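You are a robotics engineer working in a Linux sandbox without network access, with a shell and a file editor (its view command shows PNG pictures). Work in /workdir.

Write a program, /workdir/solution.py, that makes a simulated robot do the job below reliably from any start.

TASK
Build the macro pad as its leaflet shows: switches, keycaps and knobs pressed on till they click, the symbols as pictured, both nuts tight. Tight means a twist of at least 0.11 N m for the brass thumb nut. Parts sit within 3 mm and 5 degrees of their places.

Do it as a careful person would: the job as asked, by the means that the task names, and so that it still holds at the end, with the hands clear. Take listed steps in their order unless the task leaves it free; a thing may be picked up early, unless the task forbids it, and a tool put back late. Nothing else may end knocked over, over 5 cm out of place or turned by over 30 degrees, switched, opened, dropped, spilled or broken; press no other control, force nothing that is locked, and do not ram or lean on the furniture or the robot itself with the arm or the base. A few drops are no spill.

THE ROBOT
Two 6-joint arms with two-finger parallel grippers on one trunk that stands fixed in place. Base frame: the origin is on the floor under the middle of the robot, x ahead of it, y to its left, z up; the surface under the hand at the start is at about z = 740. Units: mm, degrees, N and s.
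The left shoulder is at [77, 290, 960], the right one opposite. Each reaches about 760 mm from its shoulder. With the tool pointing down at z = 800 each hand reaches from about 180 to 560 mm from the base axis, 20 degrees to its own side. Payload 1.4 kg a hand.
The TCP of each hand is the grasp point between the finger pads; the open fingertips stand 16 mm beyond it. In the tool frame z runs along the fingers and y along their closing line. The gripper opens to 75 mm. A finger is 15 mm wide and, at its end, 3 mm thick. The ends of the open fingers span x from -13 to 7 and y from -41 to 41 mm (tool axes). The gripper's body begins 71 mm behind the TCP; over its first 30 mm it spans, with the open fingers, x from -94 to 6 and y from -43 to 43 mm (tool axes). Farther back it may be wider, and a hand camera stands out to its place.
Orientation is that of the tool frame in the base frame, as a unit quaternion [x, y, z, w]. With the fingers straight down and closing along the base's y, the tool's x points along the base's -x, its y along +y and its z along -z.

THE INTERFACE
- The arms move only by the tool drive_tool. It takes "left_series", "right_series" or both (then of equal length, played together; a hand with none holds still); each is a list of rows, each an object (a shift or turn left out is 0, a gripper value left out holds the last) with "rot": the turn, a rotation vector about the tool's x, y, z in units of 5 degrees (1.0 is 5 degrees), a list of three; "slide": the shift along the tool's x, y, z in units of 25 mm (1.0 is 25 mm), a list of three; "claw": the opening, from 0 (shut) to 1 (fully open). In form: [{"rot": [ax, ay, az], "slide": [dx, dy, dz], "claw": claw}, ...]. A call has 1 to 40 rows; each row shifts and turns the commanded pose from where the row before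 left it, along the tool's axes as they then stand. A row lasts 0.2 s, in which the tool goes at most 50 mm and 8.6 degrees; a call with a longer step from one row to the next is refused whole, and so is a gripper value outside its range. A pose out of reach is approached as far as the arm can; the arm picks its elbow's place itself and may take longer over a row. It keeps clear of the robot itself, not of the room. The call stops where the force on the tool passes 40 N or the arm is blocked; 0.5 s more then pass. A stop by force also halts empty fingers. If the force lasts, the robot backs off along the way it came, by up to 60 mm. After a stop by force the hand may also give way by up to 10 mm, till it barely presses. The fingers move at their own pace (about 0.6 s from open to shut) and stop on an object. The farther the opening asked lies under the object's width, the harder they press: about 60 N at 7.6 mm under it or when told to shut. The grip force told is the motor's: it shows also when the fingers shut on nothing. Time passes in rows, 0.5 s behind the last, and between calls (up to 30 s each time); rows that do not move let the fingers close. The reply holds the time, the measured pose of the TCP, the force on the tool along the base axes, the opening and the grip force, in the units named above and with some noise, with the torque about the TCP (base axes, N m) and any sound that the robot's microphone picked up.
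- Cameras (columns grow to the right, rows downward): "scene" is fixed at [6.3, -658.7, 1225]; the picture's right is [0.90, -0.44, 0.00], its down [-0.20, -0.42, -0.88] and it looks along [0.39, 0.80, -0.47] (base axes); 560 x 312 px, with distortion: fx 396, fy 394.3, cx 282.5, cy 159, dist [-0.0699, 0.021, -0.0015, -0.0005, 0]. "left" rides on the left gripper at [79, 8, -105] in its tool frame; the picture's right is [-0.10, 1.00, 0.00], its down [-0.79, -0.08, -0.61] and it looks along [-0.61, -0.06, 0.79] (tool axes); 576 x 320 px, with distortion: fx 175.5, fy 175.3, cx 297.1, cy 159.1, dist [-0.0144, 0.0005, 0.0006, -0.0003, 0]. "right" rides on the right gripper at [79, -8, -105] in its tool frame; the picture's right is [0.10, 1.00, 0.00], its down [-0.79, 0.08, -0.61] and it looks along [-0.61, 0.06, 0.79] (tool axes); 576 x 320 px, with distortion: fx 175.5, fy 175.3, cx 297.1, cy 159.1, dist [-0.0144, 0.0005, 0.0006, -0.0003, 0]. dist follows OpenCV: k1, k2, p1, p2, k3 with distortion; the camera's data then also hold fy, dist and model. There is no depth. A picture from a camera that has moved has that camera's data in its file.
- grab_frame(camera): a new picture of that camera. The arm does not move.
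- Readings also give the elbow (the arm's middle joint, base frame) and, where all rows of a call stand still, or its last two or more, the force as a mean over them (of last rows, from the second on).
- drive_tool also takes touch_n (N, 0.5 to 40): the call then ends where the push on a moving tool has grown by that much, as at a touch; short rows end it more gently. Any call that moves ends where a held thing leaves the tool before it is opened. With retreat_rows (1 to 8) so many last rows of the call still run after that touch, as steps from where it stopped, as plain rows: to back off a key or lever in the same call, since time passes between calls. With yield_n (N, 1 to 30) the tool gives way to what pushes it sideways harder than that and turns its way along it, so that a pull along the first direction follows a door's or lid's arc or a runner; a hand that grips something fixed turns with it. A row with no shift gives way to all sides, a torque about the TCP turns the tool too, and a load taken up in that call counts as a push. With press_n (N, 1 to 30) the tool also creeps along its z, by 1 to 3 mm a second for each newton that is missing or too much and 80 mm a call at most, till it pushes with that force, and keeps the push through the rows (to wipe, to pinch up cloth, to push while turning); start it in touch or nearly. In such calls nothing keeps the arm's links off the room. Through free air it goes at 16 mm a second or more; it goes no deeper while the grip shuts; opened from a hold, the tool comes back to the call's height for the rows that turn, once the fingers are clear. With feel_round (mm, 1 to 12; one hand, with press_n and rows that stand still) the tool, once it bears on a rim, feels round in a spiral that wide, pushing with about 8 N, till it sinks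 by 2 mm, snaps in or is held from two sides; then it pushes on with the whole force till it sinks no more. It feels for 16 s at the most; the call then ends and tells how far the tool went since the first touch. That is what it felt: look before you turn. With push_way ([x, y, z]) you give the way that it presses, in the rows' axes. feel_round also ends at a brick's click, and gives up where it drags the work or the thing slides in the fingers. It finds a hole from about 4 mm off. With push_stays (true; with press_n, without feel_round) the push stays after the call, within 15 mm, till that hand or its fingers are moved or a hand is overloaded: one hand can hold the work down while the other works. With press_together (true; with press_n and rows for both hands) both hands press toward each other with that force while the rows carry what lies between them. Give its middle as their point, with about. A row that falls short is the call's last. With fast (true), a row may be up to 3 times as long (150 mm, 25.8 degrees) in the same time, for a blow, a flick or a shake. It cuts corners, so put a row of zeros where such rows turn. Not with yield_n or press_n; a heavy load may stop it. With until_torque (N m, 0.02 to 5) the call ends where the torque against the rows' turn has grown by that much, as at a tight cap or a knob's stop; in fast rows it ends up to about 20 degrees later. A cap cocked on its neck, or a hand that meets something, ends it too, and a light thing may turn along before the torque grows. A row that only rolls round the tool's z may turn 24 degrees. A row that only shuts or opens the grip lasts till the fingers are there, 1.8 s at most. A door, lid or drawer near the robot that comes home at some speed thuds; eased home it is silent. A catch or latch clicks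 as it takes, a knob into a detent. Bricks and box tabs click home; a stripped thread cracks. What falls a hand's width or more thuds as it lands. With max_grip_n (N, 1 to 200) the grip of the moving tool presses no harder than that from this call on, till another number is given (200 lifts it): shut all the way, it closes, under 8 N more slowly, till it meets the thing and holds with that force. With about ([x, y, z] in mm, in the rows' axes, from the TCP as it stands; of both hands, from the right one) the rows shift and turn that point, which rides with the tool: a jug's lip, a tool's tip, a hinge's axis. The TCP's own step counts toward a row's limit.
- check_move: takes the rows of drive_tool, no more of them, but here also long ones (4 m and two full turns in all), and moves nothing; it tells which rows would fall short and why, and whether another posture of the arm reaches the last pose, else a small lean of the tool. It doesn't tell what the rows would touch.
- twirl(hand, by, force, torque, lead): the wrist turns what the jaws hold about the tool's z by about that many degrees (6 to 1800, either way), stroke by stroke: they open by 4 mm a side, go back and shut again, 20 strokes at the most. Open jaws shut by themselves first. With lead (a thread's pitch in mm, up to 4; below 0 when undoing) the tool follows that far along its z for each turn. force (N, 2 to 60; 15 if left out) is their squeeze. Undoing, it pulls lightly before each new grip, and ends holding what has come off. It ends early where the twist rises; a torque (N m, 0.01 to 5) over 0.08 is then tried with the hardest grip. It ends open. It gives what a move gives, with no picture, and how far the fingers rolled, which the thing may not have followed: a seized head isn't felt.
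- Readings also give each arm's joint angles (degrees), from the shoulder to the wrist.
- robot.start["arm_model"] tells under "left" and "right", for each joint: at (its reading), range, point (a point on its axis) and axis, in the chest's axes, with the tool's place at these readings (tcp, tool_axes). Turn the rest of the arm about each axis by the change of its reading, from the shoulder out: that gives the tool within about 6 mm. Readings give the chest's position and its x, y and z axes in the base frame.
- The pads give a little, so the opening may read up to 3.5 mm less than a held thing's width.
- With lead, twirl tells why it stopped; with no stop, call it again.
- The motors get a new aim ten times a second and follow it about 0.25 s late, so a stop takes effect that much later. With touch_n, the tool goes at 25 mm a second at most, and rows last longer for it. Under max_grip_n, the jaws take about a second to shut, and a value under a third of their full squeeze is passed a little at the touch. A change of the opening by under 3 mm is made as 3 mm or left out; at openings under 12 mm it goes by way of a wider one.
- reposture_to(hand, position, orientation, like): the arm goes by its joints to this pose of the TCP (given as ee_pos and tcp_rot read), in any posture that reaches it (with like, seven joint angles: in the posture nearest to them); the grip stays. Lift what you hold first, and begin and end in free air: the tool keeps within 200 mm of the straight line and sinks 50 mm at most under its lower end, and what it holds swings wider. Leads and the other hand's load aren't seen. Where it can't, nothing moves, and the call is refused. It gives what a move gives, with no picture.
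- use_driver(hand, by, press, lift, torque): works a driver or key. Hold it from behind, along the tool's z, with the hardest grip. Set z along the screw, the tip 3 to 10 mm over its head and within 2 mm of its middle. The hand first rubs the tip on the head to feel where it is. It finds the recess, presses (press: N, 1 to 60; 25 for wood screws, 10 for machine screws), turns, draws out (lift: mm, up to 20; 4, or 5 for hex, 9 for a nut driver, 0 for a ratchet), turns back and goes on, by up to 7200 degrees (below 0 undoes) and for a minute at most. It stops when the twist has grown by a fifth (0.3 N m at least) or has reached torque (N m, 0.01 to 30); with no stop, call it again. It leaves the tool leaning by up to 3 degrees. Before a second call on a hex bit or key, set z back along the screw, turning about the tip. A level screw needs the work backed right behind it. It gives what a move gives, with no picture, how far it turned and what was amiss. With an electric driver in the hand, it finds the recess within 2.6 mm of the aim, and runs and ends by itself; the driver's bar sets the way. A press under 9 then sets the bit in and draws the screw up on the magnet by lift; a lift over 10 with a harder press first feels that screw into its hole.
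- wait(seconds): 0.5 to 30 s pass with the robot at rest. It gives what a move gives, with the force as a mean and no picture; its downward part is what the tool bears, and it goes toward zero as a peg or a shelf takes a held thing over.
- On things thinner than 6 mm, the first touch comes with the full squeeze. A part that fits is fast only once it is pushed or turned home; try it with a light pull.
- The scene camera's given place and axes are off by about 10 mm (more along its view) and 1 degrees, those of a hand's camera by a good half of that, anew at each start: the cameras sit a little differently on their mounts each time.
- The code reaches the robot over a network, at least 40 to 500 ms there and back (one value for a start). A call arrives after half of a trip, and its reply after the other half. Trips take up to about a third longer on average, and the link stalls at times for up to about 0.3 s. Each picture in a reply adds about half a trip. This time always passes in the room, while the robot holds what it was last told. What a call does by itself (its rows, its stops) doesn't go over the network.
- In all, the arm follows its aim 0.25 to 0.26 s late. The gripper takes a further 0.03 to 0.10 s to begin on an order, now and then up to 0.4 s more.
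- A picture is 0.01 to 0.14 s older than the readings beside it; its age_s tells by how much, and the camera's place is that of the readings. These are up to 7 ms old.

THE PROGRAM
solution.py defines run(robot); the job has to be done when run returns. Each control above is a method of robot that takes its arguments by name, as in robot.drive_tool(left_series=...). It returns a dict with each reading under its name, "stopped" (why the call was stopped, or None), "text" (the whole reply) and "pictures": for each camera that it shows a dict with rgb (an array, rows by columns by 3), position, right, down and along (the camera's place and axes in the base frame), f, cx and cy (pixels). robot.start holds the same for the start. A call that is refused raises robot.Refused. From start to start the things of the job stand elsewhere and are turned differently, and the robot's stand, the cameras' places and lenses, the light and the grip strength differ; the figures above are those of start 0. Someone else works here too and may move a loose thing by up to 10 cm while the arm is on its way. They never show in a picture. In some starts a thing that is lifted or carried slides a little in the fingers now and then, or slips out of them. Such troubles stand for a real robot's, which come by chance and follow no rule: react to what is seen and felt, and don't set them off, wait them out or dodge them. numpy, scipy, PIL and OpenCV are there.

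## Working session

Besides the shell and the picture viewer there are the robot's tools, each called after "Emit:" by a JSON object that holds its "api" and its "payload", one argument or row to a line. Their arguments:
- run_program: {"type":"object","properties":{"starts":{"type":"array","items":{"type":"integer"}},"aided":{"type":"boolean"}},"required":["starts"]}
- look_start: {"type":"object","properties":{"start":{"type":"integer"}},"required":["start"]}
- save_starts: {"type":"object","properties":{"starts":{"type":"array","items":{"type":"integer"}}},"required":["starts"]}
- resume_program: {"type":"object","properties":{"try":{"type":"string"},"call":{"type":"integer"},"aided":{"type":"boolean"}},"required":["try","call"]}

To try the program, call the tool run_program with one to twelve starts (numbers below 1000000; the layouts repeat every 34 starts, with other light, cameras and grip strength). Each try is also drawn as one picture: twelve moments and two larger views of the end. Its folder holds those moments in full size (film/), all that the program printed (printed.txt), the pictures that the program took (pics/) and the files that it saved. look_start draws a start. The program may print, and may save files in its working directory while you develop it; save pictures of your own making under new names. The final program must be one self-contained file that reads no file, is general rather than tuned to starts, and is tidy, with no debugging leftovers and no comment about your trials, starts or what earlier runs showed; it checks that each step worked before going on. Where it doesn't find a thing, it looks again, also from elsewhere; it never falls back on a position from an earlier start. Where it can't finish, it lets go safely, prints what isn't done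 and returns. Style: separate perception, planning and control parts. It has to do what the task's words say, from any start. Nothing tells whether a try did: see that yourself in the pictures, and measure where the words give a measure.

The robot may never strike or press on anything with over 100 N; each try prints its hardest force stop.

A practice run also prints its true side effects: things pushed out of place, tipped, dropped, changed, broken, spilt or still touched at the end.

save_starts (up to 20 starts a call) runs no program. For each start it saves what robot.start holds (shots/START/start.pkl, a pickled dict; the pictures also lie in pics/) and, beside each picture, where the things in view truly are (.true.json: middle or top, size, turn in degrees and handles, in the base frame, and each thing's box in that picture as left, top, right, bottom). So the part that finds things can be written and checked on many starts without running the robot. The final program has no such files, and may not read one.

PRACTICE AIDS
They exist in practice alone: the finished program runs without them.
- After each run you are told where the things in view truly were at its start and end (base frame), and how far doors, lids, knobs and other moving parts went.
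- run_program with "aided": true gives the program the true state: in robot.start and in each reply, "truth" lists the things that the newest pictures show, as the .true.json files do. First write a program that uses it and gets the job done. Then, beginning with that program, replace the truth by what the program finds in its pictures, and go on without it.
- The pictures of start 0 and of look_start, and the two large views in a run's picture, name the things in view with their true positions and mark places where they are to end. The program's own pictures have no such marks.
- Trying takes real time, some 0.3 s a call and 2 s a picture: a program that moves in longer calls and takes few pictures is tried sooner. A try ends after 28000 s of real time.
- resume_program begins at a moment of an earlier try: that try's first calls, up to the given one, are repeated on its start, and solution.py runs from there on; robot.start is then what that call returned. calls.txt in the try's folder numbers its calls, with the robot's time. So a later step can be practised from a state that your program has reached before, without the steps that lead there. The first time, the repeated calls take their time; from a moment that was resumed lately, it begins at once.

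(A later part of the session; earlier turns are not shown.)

```bash
cd /workdir; cat src/j_scout.py src/k_skills.py
```

```text
# =============================================================================
# Control: looking for things
# =============================================================================
class Scout:
    """Moves the cameras about to find the board, the leaflet and the parts."""
    TABLE_HEIGHT = 740.0
    SURVEY = np.array([(x, side * y, 0.0) for side in (1, -1)
                       for x, row in ((0, (70, 200, 330)), (-150, (330, 200, 70)), (140, (70, 200, 330))) for y in row])
    FAR, CLOSE = (250, 280, 220), (145, 160, 185)
    LEAST_MERIT = 70.0

    def __init__(self, cell, whim):
        self.cell, self.whim = cell, whim
        self.pictures, self.visited = [], []

    def get_bearings(self, data):
        """Finds the board in pictures from all cameras, then lets each hand learn where it truly is."""
        cell, pictures = self.cell, {name: Picture(entry) for name, entry in data.items()}
        for arm in cell.arms:
            picture = pictures[arm.hand]
            arm.model.fit_mount(picture, arm.opening)
            cell.mask(arm, picture)
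            picture.pose = picture.reported
        board = find_board(pictures.values(), self.TABLE_HEIGHT)
        for arm in cell.arms:
            arm.model.begin(board)
            cell.locate(arm, pictures[arm.hand], least=0.75)
        for arm in cell.arms:
            cell.use(arm)
            located = []
            for i in range(7):
                place = (FRAME_X, arm.side * (70 + 40 * (i % 3)), 160 - 60 * min(sum(located), 1) + 5 * i)
                arm.travel(arm.within_reach(pose(tool_down(-30 * arm.side * (i % 3), 20), place)), WIDEST)
                picture = cell.snap(arm)
                arm.model.fit_mount(picture, arm.opening)
                cell.mask(arm, picture)
                located.append(any(cell.locate(arm, picture, widen, 0.7) for widen in (0, 4, 9)))
                if sum(located) == 3:
                    break
            else:
                raise Trouble(f"the {arm.hand} camera does not find the board")
        cell.leaflet.stand(*find_leaflet(self.views([(BOARD[0] + 40, y, 0) for y in (-150, -20, 150)], (300, 330))))

    def view(self, point, distances, others=()):
        """A new picture of the point, or None where no camera gets there."""
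        cell = self.cell
        arm, tool = best_view(cell.arms, cell.solids(), np.array(point, float), distances, others, self.whim)
        if arm is None:
            return None
        cell.use(arm)
        arm.travel(tool, LOOK_OPENING)
        self.pictures.append(cell.look(arm))
        return self.pictures[-1]

    def views(self, points, distances):
        return [picture for picture in (self.view(point, distances) for point in points) if picture]

    def close_views(self, point):
        """Those of the pictures at hand that show the point well, each from another side."""
        views, screens = [], self.cell.fixtures()
        for picture in sorted(self.pictures, key=lambda picture: np.linalg.norm(picture.eye - point)):
            ray = picture.eye - point
            good = np.linalg.norm(ray) < 180 and unit(ray)[2] > 0.55 and picture.local(point)[2] > 80
            if (good and picture.shows(picture.project(point + corners([-12] * 3, [12] * 3))[None]).all()
                    and not behind(picture.eye, point[None] - 3 * UP, screens)[0]
                    and all(unit(ray) @ unit(view.eye - point) < 0.93 for view in views)):
                views.append(picture)
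        return views[:3]

    def inspect(self, xy, kinds=KINDS, reach=9.0):
        """Looks closely at a spot, and lists the part that lies there if it is a new one."""
        cell = self.cell
        point = np.r_[xy[:2], cell.floor(xy) + 8]
        views = self.close_views(point)
        while len(views) < 3:
            picture = self.view(point, self.CLOSE, views)
            if picture is None:
                break
            views.append(picture)
        if not views:
            return
        found = recognise(views, kinds, xy, reach, cell.floor)
        if np.linalg.norm((found[0][2][:3, 3] - point)[:2]) > 0.7 * reach:
            found = max(found, recognise(views, kinds, found[0][2][:3, 3], 7.0, cell.floor), key=lambda f: f[0][0])
        guesses = [(merit, kind, raised(T, max(0, resting(kind, T[:3, :3], T[:3, 3], cell.floor)[2, 3] - T[2, 3])))
                   for merit, kind, T in found if merit > self.LEAST_MERIT]
        log("inspect", xy, len(views), guesses and guesses[0][0], guesses and guesses[0][1].name, guesses[0][2] if guesses else pose(p=point), views)
        if guesses:
            merit, _, T = guesses[0]
            rivals = [part for part in cell.parts if np.linalg.norm(T[:3, 3] - part.pose[:3, 3]) < 11]
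            if all(merit > 1.2 * part.guesses[0][0] for part in rivals):
                cell.parts = [part for part in cell.parts if part not in rivals]
                self.enter(Part(guesses), views)

    def enter(self, part, views):
        """Lists a new part, with its symbol read. Where there are then too many of its kind, the most doubtful
        one is taken for a lacking kind, or for nothing."""
        cell = self.cell
        cell.parts.append(part)
        for picture in views:
            part.vote(picture)
        while not part.legible and len(views) < 7 and (picture := self.view(part.pose[:3, 3], self.CLOSE, views)):
            views.append(picture)
            part.vote(picture)
        if cell.count(part.kind) > part.kind.count:
            ways = [(other, [guess for guess in other.guesses if guess[1] in self.lacking()])
                    for other in cell.loose(part.kind)]
            other, guesses = min(ways, key=lambda way: way[0].guesses[0][0] - sum(guess[0] for guess in way[1][:1]))
            cell.forget(other)
            log("surplus", other, guesses and guesses[0][1].name)
            if guesses:
                self.enter(Part(guesses), self.close_views(other.pose[:3, 3]))

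    def lacking(self):
        """The kinds of which fewer parts are known than the kit has."""
        return [kind for kind in KINDS if self.cell.count(kind) < kind.count]

    def spots(self, least):
        """The places that stand out in the pictures at hand and are neither explained nor inspected."""
        cell, view = self.cell, TopView(ground)
        known = [(T, half + 1.5) for T, half in cell.fixtures()[1:] + [part.solid()[:2] for part in cell.parts]]
        for picture in self.pictures:
            view.add(picture, known + [cell.leaflet.sheet])
        return [(score, point) for score, point in view.spots(least) if distance(point, cell.leaflet.solid) > 0]

    def inspect_spots(self, least):
        """Inspects the spots one after the other, the clear ones first, till no part is lacking."""
        for _ in range(3):
            spots, count = self.spots(least) if self.lacking() else [], len(self.cell.parts)
            log("spots", spots)
            while spots and self.lacking():
                last = self.visited[-1] if self.visited else np.zeros(3)
                _, point = spots.pop(np.argmin([np.linalg.norm(point - last) + 4000 * max(0.9 - score, 0)
                                                for score, point in spots]))
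                taken = self.visited + [part.pose[:3, 3] for part in self.cell.parts]
                if all(np.linalg.norm((point - other)[:2]) > 8 for other in taken):
                    self.visited.append(point)
                    self.inspect(point)
            if len(self.cell.parts) == count:
                break

    def search_slabs(self):
        """Looks for lacking parts on top of the case and the frame."""
        cell = self.cell
        for body in [cell.case] + [cell.frame] * (not cell.framed):
            for y in np.linspace(-120, 120, 9):
                points = apply(body.pose, [(x, y + along, 0) for x in (-16, 0, 16) for along in (-8, 8)])
                picture = self.lacking() and self.view(points.mean(0) + 14 * UP, self.CLOSE)
                for point in points if picture else []:
                    merit, _, T = recognise([picture], self.lacking() or KINDS, point, 10, cell.floor)[0]
                    if merit > 100 and all(np.linalg.norm(T[:3, 3] - part.pose[:3, 3]) > 11 for part in cell.parts):
                        self.inspect(T[:3, 3])

    def sweep(self, points):
        """Looks afresh at the table round these points, if a part is lacking."""
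        if self.lacking():
            self.pictures, self.visited = [], []
            self.views(points, self.FAR)
            self.inspect_spots(0.6)

    def search(self, near=None):
        """Looks for the parts that are lacking: first round a point, then everywhere and ever more closely."""
        points = self.SURVEY
        if near is not None:
            self.pictures = []
            self.inspect(near, self.lacking() or KINDS, 14.0)
            points = points[np.sort(np.linalg.norm(points - near, axis=1).argsort()[:5])]
        self.sweep(points)
        self.sweep(self.SURVEY + (-20, 25, 0))
        self.search_slabs()
        self.inspect_spots(0.4)

    def find_again(self, body):
        """Finds the case or the frame after it has been moved."""
        cell, last = self.cell, body.pose
        pictures = self.views([last[:3, 3] * (1, 1, 0) + (0, y, 0) for y in (-90, 0, 90)], (300, 330))
        wooden = body is cell.frame or cell.framed
        rough = (find_frame if wooden else find_case)(pictures, last)
        tries = [(0, last)]
        for picture in pictures:
            for level in {last[2, 3], 0.0, RAIL_HEIGHT} if body is cell.frame else {last[2, 3]}:
                body.pose = raised(rough, level - rough[2, 3])
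                body.covariance = spread((9, 9, 0.01), (0.002, 0.002, 5))
                tries.append((EdgeFit(picture, spread(0.3, 0.1), [body]).run(20).share_found(), body.pose))
        share, body.pose = max(tries, key=lambda entry: entry[0])
        body.covariance, body.lost = planar(2, 1), share < 0.4
        cell.follow_case()
        if body.lost:
            raise Trouble("the case or the frame is not to be found")


# =============================================================================
# Control: taking, putting down and fitting
# =============================================================================
class Handling:
    """The moves of one hand with one thing."""
    GRIP_N = 35.0

    def __init__(self, cell, arm):
        self.cell, self.arm = cell, arm
        cell.use(arm)

    def look(self):
        picture = self.cell.look(self.arm)
        if self.cell.case.lost:
            raise Missing("the case is not where it was")
        return picture

    def align(self, goal, across, along, point=(0, 0, 10), rounds=3, see=None):
        """Corrects and looks in turn, till the hand is seen at the pose that `goal()` gives."""
        for _ in range(rounds):
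            self.arm.settle(goal(), across, along, point, 8)
            picture = self.look()
            if see:
                see(picture)
            if self.arm.settle(goal(), 1.25 * across, 1.25 * along, point, 0):
                break
        return picture

    def follow_part(self, picture, part, slack):
        """Refines the pose of a part that lies about. Returns what it explains of the picture."""
        moves, limits = freedoms(part.kind, part.pose, False, (slack, slack, 0.02), 3.0)
        if tilt_of(part.pose) % 180 > 10:
            moves, limits = np.vstack([moves[:3], np.r_[0, 0, 0, np.radians(2.5) * UP]]), np.r_[limits[:3], 1.0]
        gain, part.pose = fit_part([Patch(picture, part.pose[:3, 3])], part.kind, part.pose, moves, limits)
        return gain

    def confirm(self, picture, part):
        """Makes sure that the part still lies as it did."""
        gain = self.follow_part(picture, part, 3.0)
        _, _, rival = recognise([picture], [part.kind], part.pose[:3, 3], 7.5, self.cell.floor)[0]
        patch = Patch(picture, part.pose[:3, 3], 22)
        own, other = (patch.explain(part.kind, T)[0] for T in (part.pose, rival))
        odd = oddness([picture], part.kind, part.pose[:3, 3])
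        log("hover", gain, own, other, odd, part.pose, rival, picture)
        if gain < 40 or other > 1.25 * own + 30 or odd > 45:
            raise Missing(f"the {part.kind.name} is not where it was")
        if part.vote(picture):
            raise Trouble(f"the {part.kind.name} faces another way than it seemed to")

    def take(self, part, grip):
        arm, kind = self.arm, part.kind
        level = inverse(part.pose) @ grip.tool
        arm.travel(raised(grip.tool, HOVER), grip.opening)
        part.lost = True
        self.confirm(self.look(), part)
        part.guesses = [(np.inf, kind, part.pose)]
        arm.settle(raised(part.pose @ level, HOVER), 2.0, 4.0, tries=4)
        for height, across, along in ((10, 0.9, 2.0), (0, 0.8, 0.6)):
            arm.slide(raised(part.pose @ level, height + 1), 4)
            picture = self.align(lambda: raised(part.pose @ level, height), across, along, rounds=2,
                                 see=lambda picture: self.follow_part(picture, part, 1.5))
            if part.vote(picture):
                raise Trouble(f"the {kind.name} faces another way than it seemed to")
        miss = arm.error(part.pose @ level)
        if np.abs(miss[:3]).max() > 3.5:
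            raise Trouble(f"the fingers do not get round the {kind.name}")
        arm.fingers(0, 2, max_grip_n=self.GRIP_N)
        hold = inverse(arm.tool) @ part.pose
        hold[1, 3] = 0
        if grip.square:
            hold[:3, :3] = squared(kind, hold[:3, :3])
        width = np.ptp(apply(hold, kind.points)[:, 1])
        log("closed", arm.opening, width, miss, hold[:3, 3], "wanted", grip.hold[:3, 3])
        if not width - 6 < arm.opening < width + 1.5:
            arm.fingers(grip.opening, 2)
            raise Trouble(f"the {kind.name} does not lie well in the fingers")
        arm.held, arm.hold = part, hold
        arm.rise(HOVER)
        arm.hold = shifted(arm.hold, self.see_held(self.look()))

    def see_held(self, picture, reach=4.0, level=False):
        """How the picture shifts the held part in the hand: across the line of sight, or on the level."""
        arm, kind = self.arm, self.arm.held.kind
        tool = picture.pose @ inverse(arm.model.mount)
        T, across = tool @ arm.hold, tool[:3, 1]
        way = unit(np.cross(across, UP if level else T[:3, 3] - picture.eye))
        patch = Patch(picture, T[:3, 3], 19)
        steps = np.linspace(-reach, reach, 2 * int(reach / 0.8) + 1)
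        best = max(steps, key=lambda step: patch.explain(kind, shifted(T, step * way))[0] - step ** 2)
        moves = np.c_[0.4 * np.array([way, across]), np.zeros((2, 3))]
        gain, seen = fit_part([patch], kind, shifted(T, best * way), moves, np.array([4.0, 1.2]))
        shift = (seen[:3, 3] - T[:3, 3]) @ way
        log("   held", gain, shift)
        return shift * way @ tool[:3, :3] * (gain > 60)

    def let_go(self, opening, lift=HOVER):
        self.arm.fingers(opening, 3)
        self.arm.held = None
        self.arm.rise(lift)

    def put_down(self, part, tool, opening):
        """Sets the held part down where it is with the tool in this pose."""
        arm, kind = self.arm, part.kind
        spot = (tool @ arm.hold)[:3, 3]

        def goal(height):
            T = resting(kind, tool[:3, :3] @ arm.hold[:3, :3], spot, self.cell.floor) @ inverse(arm.hold)
            return raised(T, height + max(0, self.cell.floor(spot) + 0.7 - apply(T, hand_points(0)[0])[:, 2].min()))

        arm.travel(goal(HOVER))
        arm.hold = shifted(arm.hold, self.see_held(self.look()))
        arm.slide(goal(5), 5)
        self.align(lambda: goal(4), 2.5, 1.5, rounds=1)
        arm.slide(goal(0.5), 1.5)
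        arm.settle(goal(0), 4.0, 0.6, tries=5)
        T = arm.tool @ arm.hold
        log("put", T, arm.error(goal(0)))
        part.lost = not part.upright or tilt_of(T) > 10
        level = exp_rot(np.cross(T[:3, 2], UP)) @ T[:3, :3]
        part.pose = T if part.lost else resting(kind, level, T[:3, 3], self.cell.floor)
        self.let_go(opening + 4)

    def push(self, force, point):
        """Leans on a point of the hand from above with this force, and eases off."""
        arm = self.arm
        rest, load = arm.q + arm.band.mean(0), arm.load(-force * UP, apply(arm.tool, point))
        arm.play([rest + share * load for share in (0.25, 0.5, 0.75, 1, 1, 1, 1, 0.6, 0.2)])


class Pecking(Handling):
    """Finds a narrow opening by touching down again and again, each time a little elsewhere."""
    SEARCH = [(0, 0)] * 4 + [0.42 * np.sqrt(i) * np.array([np.cos(2.4 * i), np.sin(2.4 * i)]) for i in range(2, 26)]

    def __init__(self, cell, arm):
        super().__init__(cell, arm)
        self.trim, self.pecks = np.zeros(6), 0

    def peck(self, goal, point, depth=5.0):
        """One touch at the pose that `goal()` gives. Returns the picture after it and the miss of the point."""
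        arm = self.arm
        arm.peck(goal(), self.trim, max(5.0, 3 - arm.error(goal(), point)[2]), depth)
        self.cell.doubt_case(0.3)
        picture = self.look()
        miss = arm.error(goal())
        miss[:3] = (arm.error(goal(), point)[:3] - np.cross(miss[3:], arm.tool[:3, :3] @ point)) * (1, 1, 0)
        self.trim += np.clip(miss, -4, 4) * max(0.35, 1 / (1 + 0.7 * self.pecks))
        self.pecks += 1
        return picture, -arm.error(goal(), point)[:3]


class Fitting(Pecking):
    """Brings a held part into its seat."""

    def __init__(self, cell, arm, seat, yaw, lean):
        super().__init__(cell, arm)
        self.part, self.seat, self.kind, self.yaw, self.lean = arm.held, seat, seat.kind, yaw, lean
        self.clicks = arm.clicks

    @property
    def clicked(self):
        return self.arm.clicks > self.clicks

    @property
    def foot(self):
        return apply(self.arm.hold, (0, 0, -self.kind.height / 2))

    def goal(self, height, aside=(0, 0)):
        """The tool's pose with the part upright, this far from the seat's mouth."""
        R = self.cell.case.pose[:3, :3] @ tool_down(self.yaw, self.lean)
        R = exp_rot(np.cross(R @ self.arm.hold[:3, 2], UP)) @ R
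        middle = self.seat.at(self.seat.mouth + height)[:3, 3] + self.cell.case.pose[:3, :2] @ aside
        return pose(R, middle - R @ self.arm.hold[:3, 3])

    def flat_spot(self):
        """The nearest free place on the top round the seat: its height and its offset from the seat's mouth."""
        cell, seat = self.cell, self.seat
        height = FRAME_HEIGHT * cell.framed - seat.mouth
        asides = np.array([(x, y) for x in (-24, -21, -18, -15, 0, 15, 18, 21, 24) for y in range(-24, 25, 6)], float)
        asides = asides[np.abs(asides[:, 1] + seat.y) < PLATE[1] - 4]
        places = asides + (0, seat.y)
        rise = [part.solid() for part in cell.parts if part.seat]
        rise += [(*box(cell.case.pose, (-3.5, y - 3.5, 0), (3.5, y + 3.5, SHAFT_HEIGHT)), 3.5) for y in STUDS_Y + SHAFTS_Y]
        points = apply(cell.case.pose, np.c_[places, np.full(len(places), 8.0)])
        room = np.min([distance(points, solid) for solid in rise], axis=0) - self.kind.width / 2
        room[inside(places, WINDOW + (4, 8), (0, WINDOW_Y))] = -9
        tools = np.array([self.goal(height, aside) for aside in asides])
        room = np.minimum(room, clearance(tools, self.arm.opening + 1, rise) + 1)
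        cost = 3 * np.maximum(3 - room, 0) + np.linalg.norm(asides, axis=1) / 10 + np.maximum(np.abs(asides[:, 0]) - 20, 0) / 2
        return height, asides[(cost + reach_cost(self.arm, tools, 12, 20)).argmin()]

    def gauge(self):
        """Sets the part down on a flat spot. That tells how far it stands out of the fingers, and the picture
        then tells where it lies between them."""
        arm, (height, aside) = self.arm, self.flat_spot()
        arm.slide(self.goal(10, aside), 4)
        self.align(lambda: self.goal(9, aside), 1.5, 2.5, self.foot, 1)
        arm.slide(self.goal(height + 6, aside), 4)
        for touch in range(5):
            picture, miss = self.peck(lambda: self.goal(height, aside), self.foot, 7.0 if touch % 2 else 5.5)
            arm.hold = shifted(arm.hold, -np.clip(miss[2], -4, 3) * arm.tool[2, :3])
            arm.hold = shifted(arm.hold, self.see_held(picture, 3.2, True))
            log("gauge", aside, miss, arm.force[2], arm.hold[:3, 3], picture)
            if touch and abs(miss[2]) < 0.45:
                break
        arm.slide(self.goal(6, aside), 4)
        arm.slide(self.goal(6), 4)

    def press_in(self):
        """Presses the part down with the fingers that hold it. Tells whether it has gone in for good."""
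        for force in self.seat.forces:
            if not self.clicked:
                self.push(force, self.foot)
        picture = self.look()
        depth = self.arm.error(self.goal(0), self.foot)[2]
        slip = np.linalg.norm(self.see_held(picture, 3.2, True))
        enough = {"switch": 2.8, "nut": 2.2}.get(self.kind.family, self.seat.mouth - self.seat.home - 0.7)
        log("pressed", self.clicked, depth, slip, picture)
        return self.clicked or depth - slip > enough

    def enter(self):
        arm = self.arm
        arm.travel(arm.within_reach(self.goal(16)))
        arm.hold = shifted(arm.hold, self.see_held(self.look()))
        self.gauge()
        for count, aside in enumerate(self.SEARCH, 1):
            picture, miss = self.peck(lambda: self.goal(0, aside), self.foot)
            log("peck", np.array(aside), miss, arm.force[2], self.clicked, picture)
            sunk = miss[2] < -self.seat.sunk
            if self.clicked or sunk and self.press_in():
                return
            if sunk or count % 10 == 0:
                arm.slide(self.goal(8), 4)
                self.gauge()
        raise Trouble(f"the {self.kind.name} does not go in")

    def press_from_above(self, height, force):
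        """Presses on the top of the part with the shut fingers; its underside is at this height."""
        arm = self.arm
        tip = np.array([1.5 + 5.5 * np.sign(self.lean), 0, FINGER_TIP])

        def goal():
            R = self.cell.case.pose[:3, :3] @ tool_down(self.yaw, self.lean)
            return pose(R, apply(self.cell.case.pose, (0, self.seat.y, height + self.kind.height)) - R @ tip)

        arm.fingers(0, 1, max_grip_n=15)
        for _ in range(6):
            _, miss = self.peck(goal, tip, 3.0)
            log("top", miss)
            if np.linalg.norm(miss[:2]) < 1.6:
                self.push(force, tip)
                break
        arm.rise(HOVER)

    def fit(self):
        """Takes the part into its seat, lets go and sees that it is home. A nut is left standing on its thread."""
        arm, seat, part = self.arm, self.seat, self.part
        self.enter()
        part.pose = arm.tool @ arm.hold
        self.let_go(self.kind.width + (8 if abs(wrap(self.yaw, 180)) > 45 else 3.5))
        for force in (16, 24, 32, None):
            height = seen_height(self.look(), seat, seat.mouth - 3 if self.kind is NUT else seat.home)
            log("seen", height, self.clicked)
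            if self.clicked or height is not None and (self.kind is NUT or force is None and height < seat.home + 0.6):
                part.seat, part.lost = seat, False
                return self.cell.update_case()
            if force is None or height is None:
                raise Missing(f"the {self.kind.name} is not in its seat")
            self.press_from_above(max(height, seat.home + 0.8), force)


def seen_height(picture, seat, guess):
    """The height of the part's underside as the picture shows it, or None if it is not upright in its seat."""
    patch = Patch(picture, seat.at(guess)[:3, 3], 19)
    guess = max(guess + np.arange(-2, 4.1), key=lambda height: patch.explain(seat.kind, seat.at(height))[0])
    moves = np.c_[0.4 * np.eye(3), np.zeros((3, 3))]
    gain, T = fit_part([patch], seat.kind, seat.at(guess), moves, np.array([0.4, 0.4, 5.0]))
    _, _, rival = recognise([picture], [seat.kind], T[:3, 3], 4.5, lambda xy: T[2, 3] - seat.kind.height / 2 + 0 * xy[..., 0])[0]
    other = patch.explain(seat.kind, rival)[0]
    log("   height", gain, other, T[:3, 3] - seat.at(0)[:3, 3], rival, picture)
    return T[2, 3] - seat.at(0)[2, 3] if gain > 50 and other < 1.3 * gain + 30 else None
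```

```bash
cd /workdir; cat src/l_large.py src/m_job.py
```

```text
# =============================================================================
# Control: the case, the frame and the nuts
# =============================================================================
class Dragging(Handling):
    """Draws one end of the case over the mat by its stud."""
    GRIP_N, MOST_PULL, OPENING, PAD = 30.0, 14.0, 24.0, (1.5, 0.0, 11.0)

    def pull(self, way):
        """Draws the hand this way, harder and harder till what it holds follows. Returns how far it went."""
        arm, start, force, gone = self.arm, self.arm.tool, 2.0, np.zeros(3)
        while np.linalg.norm(left := way - gone) > 3 and force < self.MOST_PULL:
            q = arm.model.joints(shifted(start, gone + unit(left) * min(np.linalg.norm(left), 6)))
            load = arm.load(force * (unit(left) + 0.3 * UP), apply(arm.tool, self.PAD))
            arm.play([q + arm.band.mean(0) + load] * 2)
            gone = (apply(arm.tool, self.PAD) - apply(start, self.PAD)) * (1, 1, 0)
            force += 1.2 * (np.linalg.norm(way - gone) > np.linalg.norm(left) - 2.5)
            log("pull", force, gone, arm.force, arm.error(start))
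        arm.fingers(0, 2)
        return (apply(arm.tool, self.PAD) - apply(start, self.PAD)) * (1, 1, 0)

    def drag(self, y, target, yaw, lean):
        arm, case = self.arm, self.cell.case

        def goal(height):
            return tool_poses(tool_down(yaw, lean), apply(case.pose, (0, y, STUD_HEIGHT - 4 + height)), self.PAD)

        arm.travel(arm.within_reach(goal(HOVER)), self.OPENING)
        self.align(lambda: goal(15), 2.0, 3.0, rounds=1)
        arm.slide(goal(1), 4)
        self.align(lambda: goal(0), 1.5, 1.2, rounds=2)
        arm.fingers(0, 2, max_grip_n=self.GRIP_N)
        stud, pivot = apply(case.pose, [(0, y, 0), (0, -y, 0)])
        stud += self.pull((target - stud) * (1, 1, 0))
        along = unit(stud - pivot) * np.sign(y)
        case.pose = pose(np.c_[np.cross(along, UP), along, UP], stud - y * along)
        self.cell.doubt_case(5)
        self.let_go(self.OPENING, 2 * HOVER)
        self.look()


class Framing(Pecking):
    """Takes the wooden frame by its long sides and lowers it over the studs."""
    GRIP_N, OPENING, PAD = 30.0, 66.0, np.array([1.5, 0.0, 9.0])

    def __init__(self, cell, arm, yaw, lean, along):
        super().__init__(cell, arm)
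        self.level = tool_poses(tool_down(yaw, lean), np.array([0, along, FRAME_HEIGHT / 2]), self.PAD)
        self.grasp = np.array([0, along, 0])

    def see(self, picture, doubt=1.0):
        """Refines the held frame's pose in the hand."""
        arm, in_world = self.arm, picture.pose
        H = carry(arm.hold[:3, 3] - self.PAD) @ np.kron(np.eye(2), arm.hold[:3, :3])
        covariance = H @ spread((0.5, doubt, doubt), (2 * doubt, 0.7, 0.5)) @ H.T
        frame = Body(frame_edges(), arm.hold, covariance, frame_boxes())
        picture.pose = arm.model.mount
        share = EdgeFit(picture, spread(0.01, 0.001), [frame]).run(8 * doubt).share_found()
        picture.pose = in_world
        log("   frame", share, frame.seen, difference(np.eye(4), self.level @ frame.pose))
        if share > 0.45:
            arm.hold = frame.pose
        elif doubt < 4:
            self.see(picture, 2 * doubt)
        else:
            raise Trouble("the frame is not to be seen in the fingers")

    def take(self):
        arm, frame = self.arm, self.cell.frame

        def goal(height):
            return raised(frame.pose @ self.level, height)

        def check(_):
            if frame.lost:
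                raise Missing("the frame is not where it was")

        arm.travel(arm.within_reach(goal(30)), self.OPENING)
        self.align(lambda: goal(25), 2.0, 4.0, rounds=1, see=check)
        arm.slide(goal(1), 5)
        self.align(lambda: goal(0), 1.2, 1.0, rounds=2, see=check)
        arm.fingers(0, 2, max_grip_n=self.GRIP_N)
        if abs(arm.opening - 2 * PLATE[0] + 1) > 3:
            arm.fingers(self.OPENING, 2)
            raise Trouble("the frame does not lie well in the fingers")
        arm.held, arm.hold = frame, inverse(self.level)
        arm.rise(30)
        self.see(self.look(), 2.0)

    def goal(self, height, aside=(0, 0)):
        """The tool's pose with the frame level and this high over the studs' tops."""
        case, hold = self.cell.case.pose, self.arm.hold
        R = case[:3, :3] @ hold[:3, :3].T
        return pose(R, apply(case, self.grasp + (*aside, STUD_HEIGHT + height)) - R @ apply(hold, self.grasp))

    def ends(self):
        """Where the two holes are from the studs' tops."""
        studs = np.array([(0, y, 0) for y in STUDS_Y])
        return apply(inverse(self.cell.case.pose) @ self.arm.tool @ self.arm.hold, studs) - studs - STUD_HEIGHT * UP

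    def lower(self):
        arm = self.arm
        arm.travel(arm.within_reach(self.goal(14)))
        self.see(self.look())
        self.align(lambda: self.goal(8), 1.2, 2.0, self.PAD, 2, self.see)
        for aside in self.SEARCH:
            picture, _ = self.peck(lambda: self.goal(0, aside), self.PAD, 5.5)
            self.see(picture)
            log("peck", np.array(aside), self.ends().ravel(), arm.force[2], picture)
            if self.ends()[:, 2].max() < -2:
                arm.play([arm.aim + arm.load(-share * UP, arm.tool[:3, 3]) for share in (1, 2, 3, 3)])
                self.see(self.look())
                log("deeper", self.ends().ravel(), arm.force[2])
                if self.ends()[:, 2].max() < -3.5:
                    return
        raise Trouble("the frame does not go over the studs")

    def put_on(self):
        """Puts the frame on the case and sees that it lies flat on it."""
        cell, frame = self.cell, self.cell.frame
        self.take()
        self.lower()
        self.let_go(WIDEST, 35)
        cell.framed = True
        cell.doubt_case(1)
        cell.update_case()
        picture = self.look()
        seen = Body(frame_edges(False), cell.case.pose, spread((1.5, 1.5, 4), (2, 2, 0.5)), frame_boxes())
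        share = EdgeFit(picture, spread(0.1, 0.03), [cell.board, seen]).run(8).share_found()
        gaps = apply(seen.pose, [(0, y, 0) for y in STUDS_Y])[:, 2] - CASE_HEIGHT
        log("framed", share, gaps, seen.pose, picture)
        if gaps.max() > 2.5:
            cell.framed, frame.pose = False, seen.pose
            cell.update_case()
            raise Trouble("the frame does not lie flat on the case")


class Tightening(Handling):
    """Screws a nut down stroke by stroke, and tightens it."""
    PITCH, OPENING = 0.7, 26.0
    LIGHT_N, FIRM_N, TWIST = 15.0, 38.0, 0.2

    def __init__(self, cell, arm, seat, lean, yaws):
        super().__init__(cell, arm)
        self.seat, self.lean, self.yaws = seat, lean, yaws
        self.height = seat.mouth - 3

    def tool(self, yaw):
        return nut_tool(self.seat.at(self.height)[:3, 3], yaw, self.lean)

    def swing(self, yaws, opening=None, **options):
        return self.arm.follow(self.arm.model.joints(np.array([self.tool(yaw) for yaw in yaws])), opening, **options)

    def see(self, picture):
        T = self.seat.at(self.height)
        gain, T = fit_part([Patch(picture, T[:3, 3])], NUT, T, np.c_[0.4 * np.eye(3), np.zeros((3, 3))],
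                           np.array([0.5, 0.5, 4.0]))
        log("   nut", gain, T[:3, 3] - self.seat.at(0)[:3, 3], self.height)
        if gain < 60:
            raise Missing("the nut is not on its stud")
        self.height = np.clip(T[2, 3] - self.seat.at(0)[2, 3], self.seat.home, self.seat.mouth)

    def stroke(self):
        """Turns the nut once: lightly while it is high, firmly once it is down. Tells whether it was tight."""
        arm = self.arm
        self.cell.doubt_case(1.5)
        self.align(lambda: self.tool(self.yaws[0]), 1.5, 1.2, rounds=1, see=self.see)
        down = self.height < self.seat.home + 0.9
        arm.fingers(0, 1, max_grip_n=self.FIRM_N if down else self.LIGHT_N)
        if abs(arm.opening - NUT.width) > 3:
            raise Trouble("the nut does not lie well in the fingers")
        stopped = self.swing(self.yaws[1:], until_torque=self.TWIST)
        log("stroke", down, stopped and stopped[:50], arm.torque, arm.force)
        arm.fingers(self.OPENING, 2)
        return down and "torque" in (stopped or "")

    def swing_back(self):
        misses = [np.linalg.norm(self.arm.error(self.tool(yaw))[3:]) for yaw in self.yaws]
        self.swing(self.yaws[np.argmin(misses)::-1])

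    def tighten(self):
        """Turns till the nut is seen on the frame and its twist has stopped two strokes in a row."""
        arm, seat = self.arm, self.seat
        arm.travel(arm.within_reach(raised(self.tool(self.yaws[0]), HOVER)), self.OPENING)
        self.height = seen_height(self.look(), seat, self.height - 2)
        if self.height is None:
            raise Missing("the nut is not on its stud")
        arm.slide(self.tool(self.yaws[0]), 4)
        advance, stops = self.PITCH * np.ptp(self.yaws) / 360, 0
        for _ in range(int(1.5 * max(self.height - seat.home, 1) / advance) + 5):
            stops = stops + 1 if self.stroke() else 0
            if stops == 2:
                arm.rise(2 * HOVER)
                return
            self.swing_back()
        raise Trouble("the nut does not get tight")


# =============================================================================
# The job
# =============================================================================
class Job:
    """Goes through the leaflet's steps. A step is a method that tells whether it is done or has only come nearer."""
    EASY_X, MOST_DRAG = 445.0, 38.0

    def __init__(self, robot):
        self.robot, self.cell = robot, Cell(robot)
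        self.random, self.failures = np.random.default_rng(0), 0
        self.scout = Scout(self.cell, self.whim)
        self.regrasps = 0

    def whim(self, shape=None):
        return self.random.uniform(0, min(2.0 * self.failures, 6), shape)

    def steps(self):
        case = self.cell.case
        steps = [("finding the board", self.get_bearings), ("finding the parts", self.take_stock),
                 ("drawing the case nearer", self.draw_case_nearer)]
        steps += [(f"switch {i + 1}", partial(self.fill, Seat(case, SWITCH, y))) for i, y in enumerate(SOCKETS_Y)]
        steps += [("the frame", self.put_frame_on)]
        steps += [(f"nut {i + 1}", partial(self.screw_on, Seat(case, NUT, y))) for i, y in enumerate(STUDS_Y)]
        steps += [(f"the {KEYCAPS[i].name}", partial(self.fill, Seat(case, KEYCAPS[i], SOCKETS_Y[i])))
                  for i in (2, 1, 0, 4, 3)]
        return steps + [(f"knob {i + 1}", partial(self.fill, Seat(case, KNOB, y))) for i, y in enumerate(SHAFTS_Y)]

    def get_bearings(self):
        pictures = self.robot.start["pictures"]
        if self.failures:
            pictures = {name: self.robot.grab_frame(camera=name)["pictures"][name] for name in pictures}
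        self.scout.get_bearings(pictures)
        return True

    def take_stock(self):
        self.scout.search()
        log("stock", self.cell.parts)
        return True

    def refresh(self, kind=None):
        """Looks again at whatever is in doubt, and for a loose part of this kind if none is known."""
        cell, scout = self.cell, self.scout
        for body in [cell.case] + [cell.frame] * (not cell.framed):
            if body.lost:
                scout.find_again(body)
        for part in cell.loose():
            if part.lost:
                cell.forget(part)
                scout.search(part.pose[:3, 3])
        if kind and not cell.loose(kind):
            cell.parts = [part for part in cell.parts if part.seat]
            scout.search()
            if not cell.loose(kind):
                raise Trouble(f"no {kind.name} is to be found")

    def planner(self, part, seat=None):
        middles = {"nut": STUDS_Y[int(part.pose[1, 3] < 0)], "knob": SHAFTS_Y[0]}
        seat = seat or Seat(self.cell.case, part.kind, middles.get(part.kind.family, WINDOW_Y))
        return Planner(self.cell.arms, self.cell.solids(part), part, seat, self.whim)

    def move(self, part, grip, tool):
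        log("plan move", part, grip, tool)
        handling = Handling(self.cell, grip.arm)
        handling.take(part, grip)
        handling.put_down(part, tool, grip.opening)

    def move_one_of(self, parts):
        """Takes the handiest of these parts to a free spot."""
        ways = [(*self.planner(part).staged(), part) for part in parts]
        cost, grip, tool, part = min(ways, key=lambda way: way[0], default=(np.inf, None, None, None))
        if not np.isfinite(cost):
            raise Trouble("a part cannot be gripped where it lies")
        self.move(part, grip, tool)

    def draw_case_nearer(self):
        """A case at the limit of the arms' reach is drawn toward them, by its studs in turn."""
        cell = self.cell
        far = apply(inverse(cell.arms[0].model.base), (CASE_X, 0, 0))[0] - self.EASY_X
        if far < 12:
            return True
        self.refresh()
        x = CASE_X - min(far, self.MOST_DRAG)
        studs = apply(cell.case.pose, [(0, y, 0) for y in STUDS_Y])
        i = studs[:, 0].argmax()
        if studs[i, 0] < x + 8:
            return True
        in_the_way = [part for part in cell.loose() if inside(part.pose[:3, 3], PLATE + (0, 16), (x - 16, 0))]
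        if in_the_way:
            self.move_one_of(in_the_way)
            return False
        target = np.r_[x, studs[i, 1:]]
        places = [pose(p=place + (STUD_HEIGHT - 4) * UP) for place in (studs[i], target)]
        solids = [part.solid() for part in cell.parts] + [cell.leaflet.solid]
        cost, arm, yaw, lean = best_grasp(cell.arms, solids, places, YAWS, Dragging.OPENING, Dragging.PAD, self.whim)
        log("plan drag", i, target, cost, arm.hand, yaw, lean)
        if np.isfinite(cost):
            Dragging(cell, arm).drag(STUDS_Y[i], target, yaw, lean)
        return not np.isfinite(cost)

    def fill(self, seat):
        """Fits a part into the seat, or moves one to where it is easier to take."""
        cell = self.cell
        self.refresh(seat.kind)
        planners = [self.planner(part, seat) for part in cell.loose(seat.kind)]
        (cost, grip, yaw), part = min(((plan.direct(), plan.part) for plan in planners), key=lambda way: way[0][0])
        if cost > REGRASP_COST:
            staged, other = min(((plan.staged(), plan.part) for plan in planners), key=lambda way: way[0][0])
            if staged[0] + 4 * self.regrasps < cost:
                self.regrasps += other.upright
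                self.move(other, *staged[1:])
                return False
        if not np.isfinite(cost):
            self.move_one_of([part for part in cell.loose() if any(
                0 < np.linalg.norm(part.pose[:3, 3] - plan.part.pose[:3, 3]) < 45 for plan in planners)])
            return False
        log("plan fit", part, grip, cost, yaw)
        Handling(cell, grip.arm).take(part, grip)
        Fitting(cell, grip.arm, seat, yaw, grip.lean).fit()
        return True

    def put_frame_on(self):
        cell, ways = self.cell, []
        self.refresh()
        solids = [part.solid() for part in cell.parts] + [cell.leaflet.solid]
        for along in (0, -15, 15, -30, 30):
            places = [T @ pose(p=(0, along, FRAME_HEIGHT / 2)) for T in (cell.frame.pose, raised(cell.case.pose, 8))]
            cost, *way = best_grasp(cell.arms, solids, places, (-90, 90), Framing.OPENING, Framing.PAD, self.whim)
            ways.append((cost + (along / 14) ** 2, *way, along))
        cost, *way = min(ways, key=lambda way: way[0])
        log("plan frame", cost, way[0].hand, way[1:])
        if not np.isfinite(cost):
            self.move_one_of([part for part in cell.loose()
                              if inside(apply(inverse(cell.frame.pose), part.pose[:3, 3]), (PLATE[0] + 25, 70))])
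            return False
        Framing(cell, *way).put_on()
        return True

    def screw_on(self, seat):
        cell = self.cell
        nut = next((part for part in cell.parts if part.seat is seat), None)
        if nut is None:
            self.fill(seat)
            return False
        self.refresh()
        arm, lean, yaws = best_stroke(cell.arms, [cell.leaflet.solid], seat.at(seat.home)[:3, 3])
        if arm is None:
            raise Trouble("no hand can turn the nut")
        log("plan stroke", arm.hand, lean, yaws[0], yaws[-1])
        try:
            Tightening(cell, arm, seat, lean, yaws).tighten()
        except Missing:
            if not cell.case.lost:
                nut.seat, nut.lost = None, True
            raise
        return True

    def free_hands(self):
        """After a mishap: sets down what a hand holds, and lifts the hands off the work."""
        cell = self.cell
        for arm in cell.arms:
            if arm.parked:
                continue
            if arm.held is None and arm.grip > 5:
                arm.fingers(arm.opening + 6, 2)
            arm.rise(HOVER)
            if arm.held is cell.frame:
                arm.travel(raised(cell.frame.pose, HOVER) @ inverse(arm.hold))
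                arm.slide(raised(cell.frame.pose, 1) @ inverse(arm.hold), 3)
                cell.frame.covariance = planar(3, 1.5)
                Handling(cell, arm).let_go(WIDEST)
            elif arm.held:
                tool = free_spot(arm, cell.solids(arm.held))
                arm.held.pose = tool @ arm.hold
                Handling(cell, arm).put_down(arm.held, tool, arm.opening + 4)

    def persist(self, step):
        """Repeats a step till it is done, with a limit on the failures. Tells whether it was done."""
        self.failures = self.regrasps = 0
        mishap = False
        for _ in range(24):
            try:
                if mishap:
                    self.free_hands()
                    mishap = False
                if step():
                    return True
            except (Trouble, self.robot.Refused) as trouble:
                print(f"trying again: {trouble}")
                log("TROUBLE", trouble)
                self.failures, mishap = self.failures + 1, True
                if self.failures > 7:
                    break
        return False

    def run(self):
        steps = self.steps()
        while steps and self.persist(steps[0][1]):
            log("DONE", steps[0][0])
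            steps.pop(0)
        self.persist(self.withdraw)
        print("not done: " + ", ".join(name for name, _ in steps) if steps else "the macro pad is built")

    def withdraw(self):
        self.free_hands()
        for arm in self.cell.arms:
            arm.park()
        return True


def run(robot):
    Job(robot).run()
```

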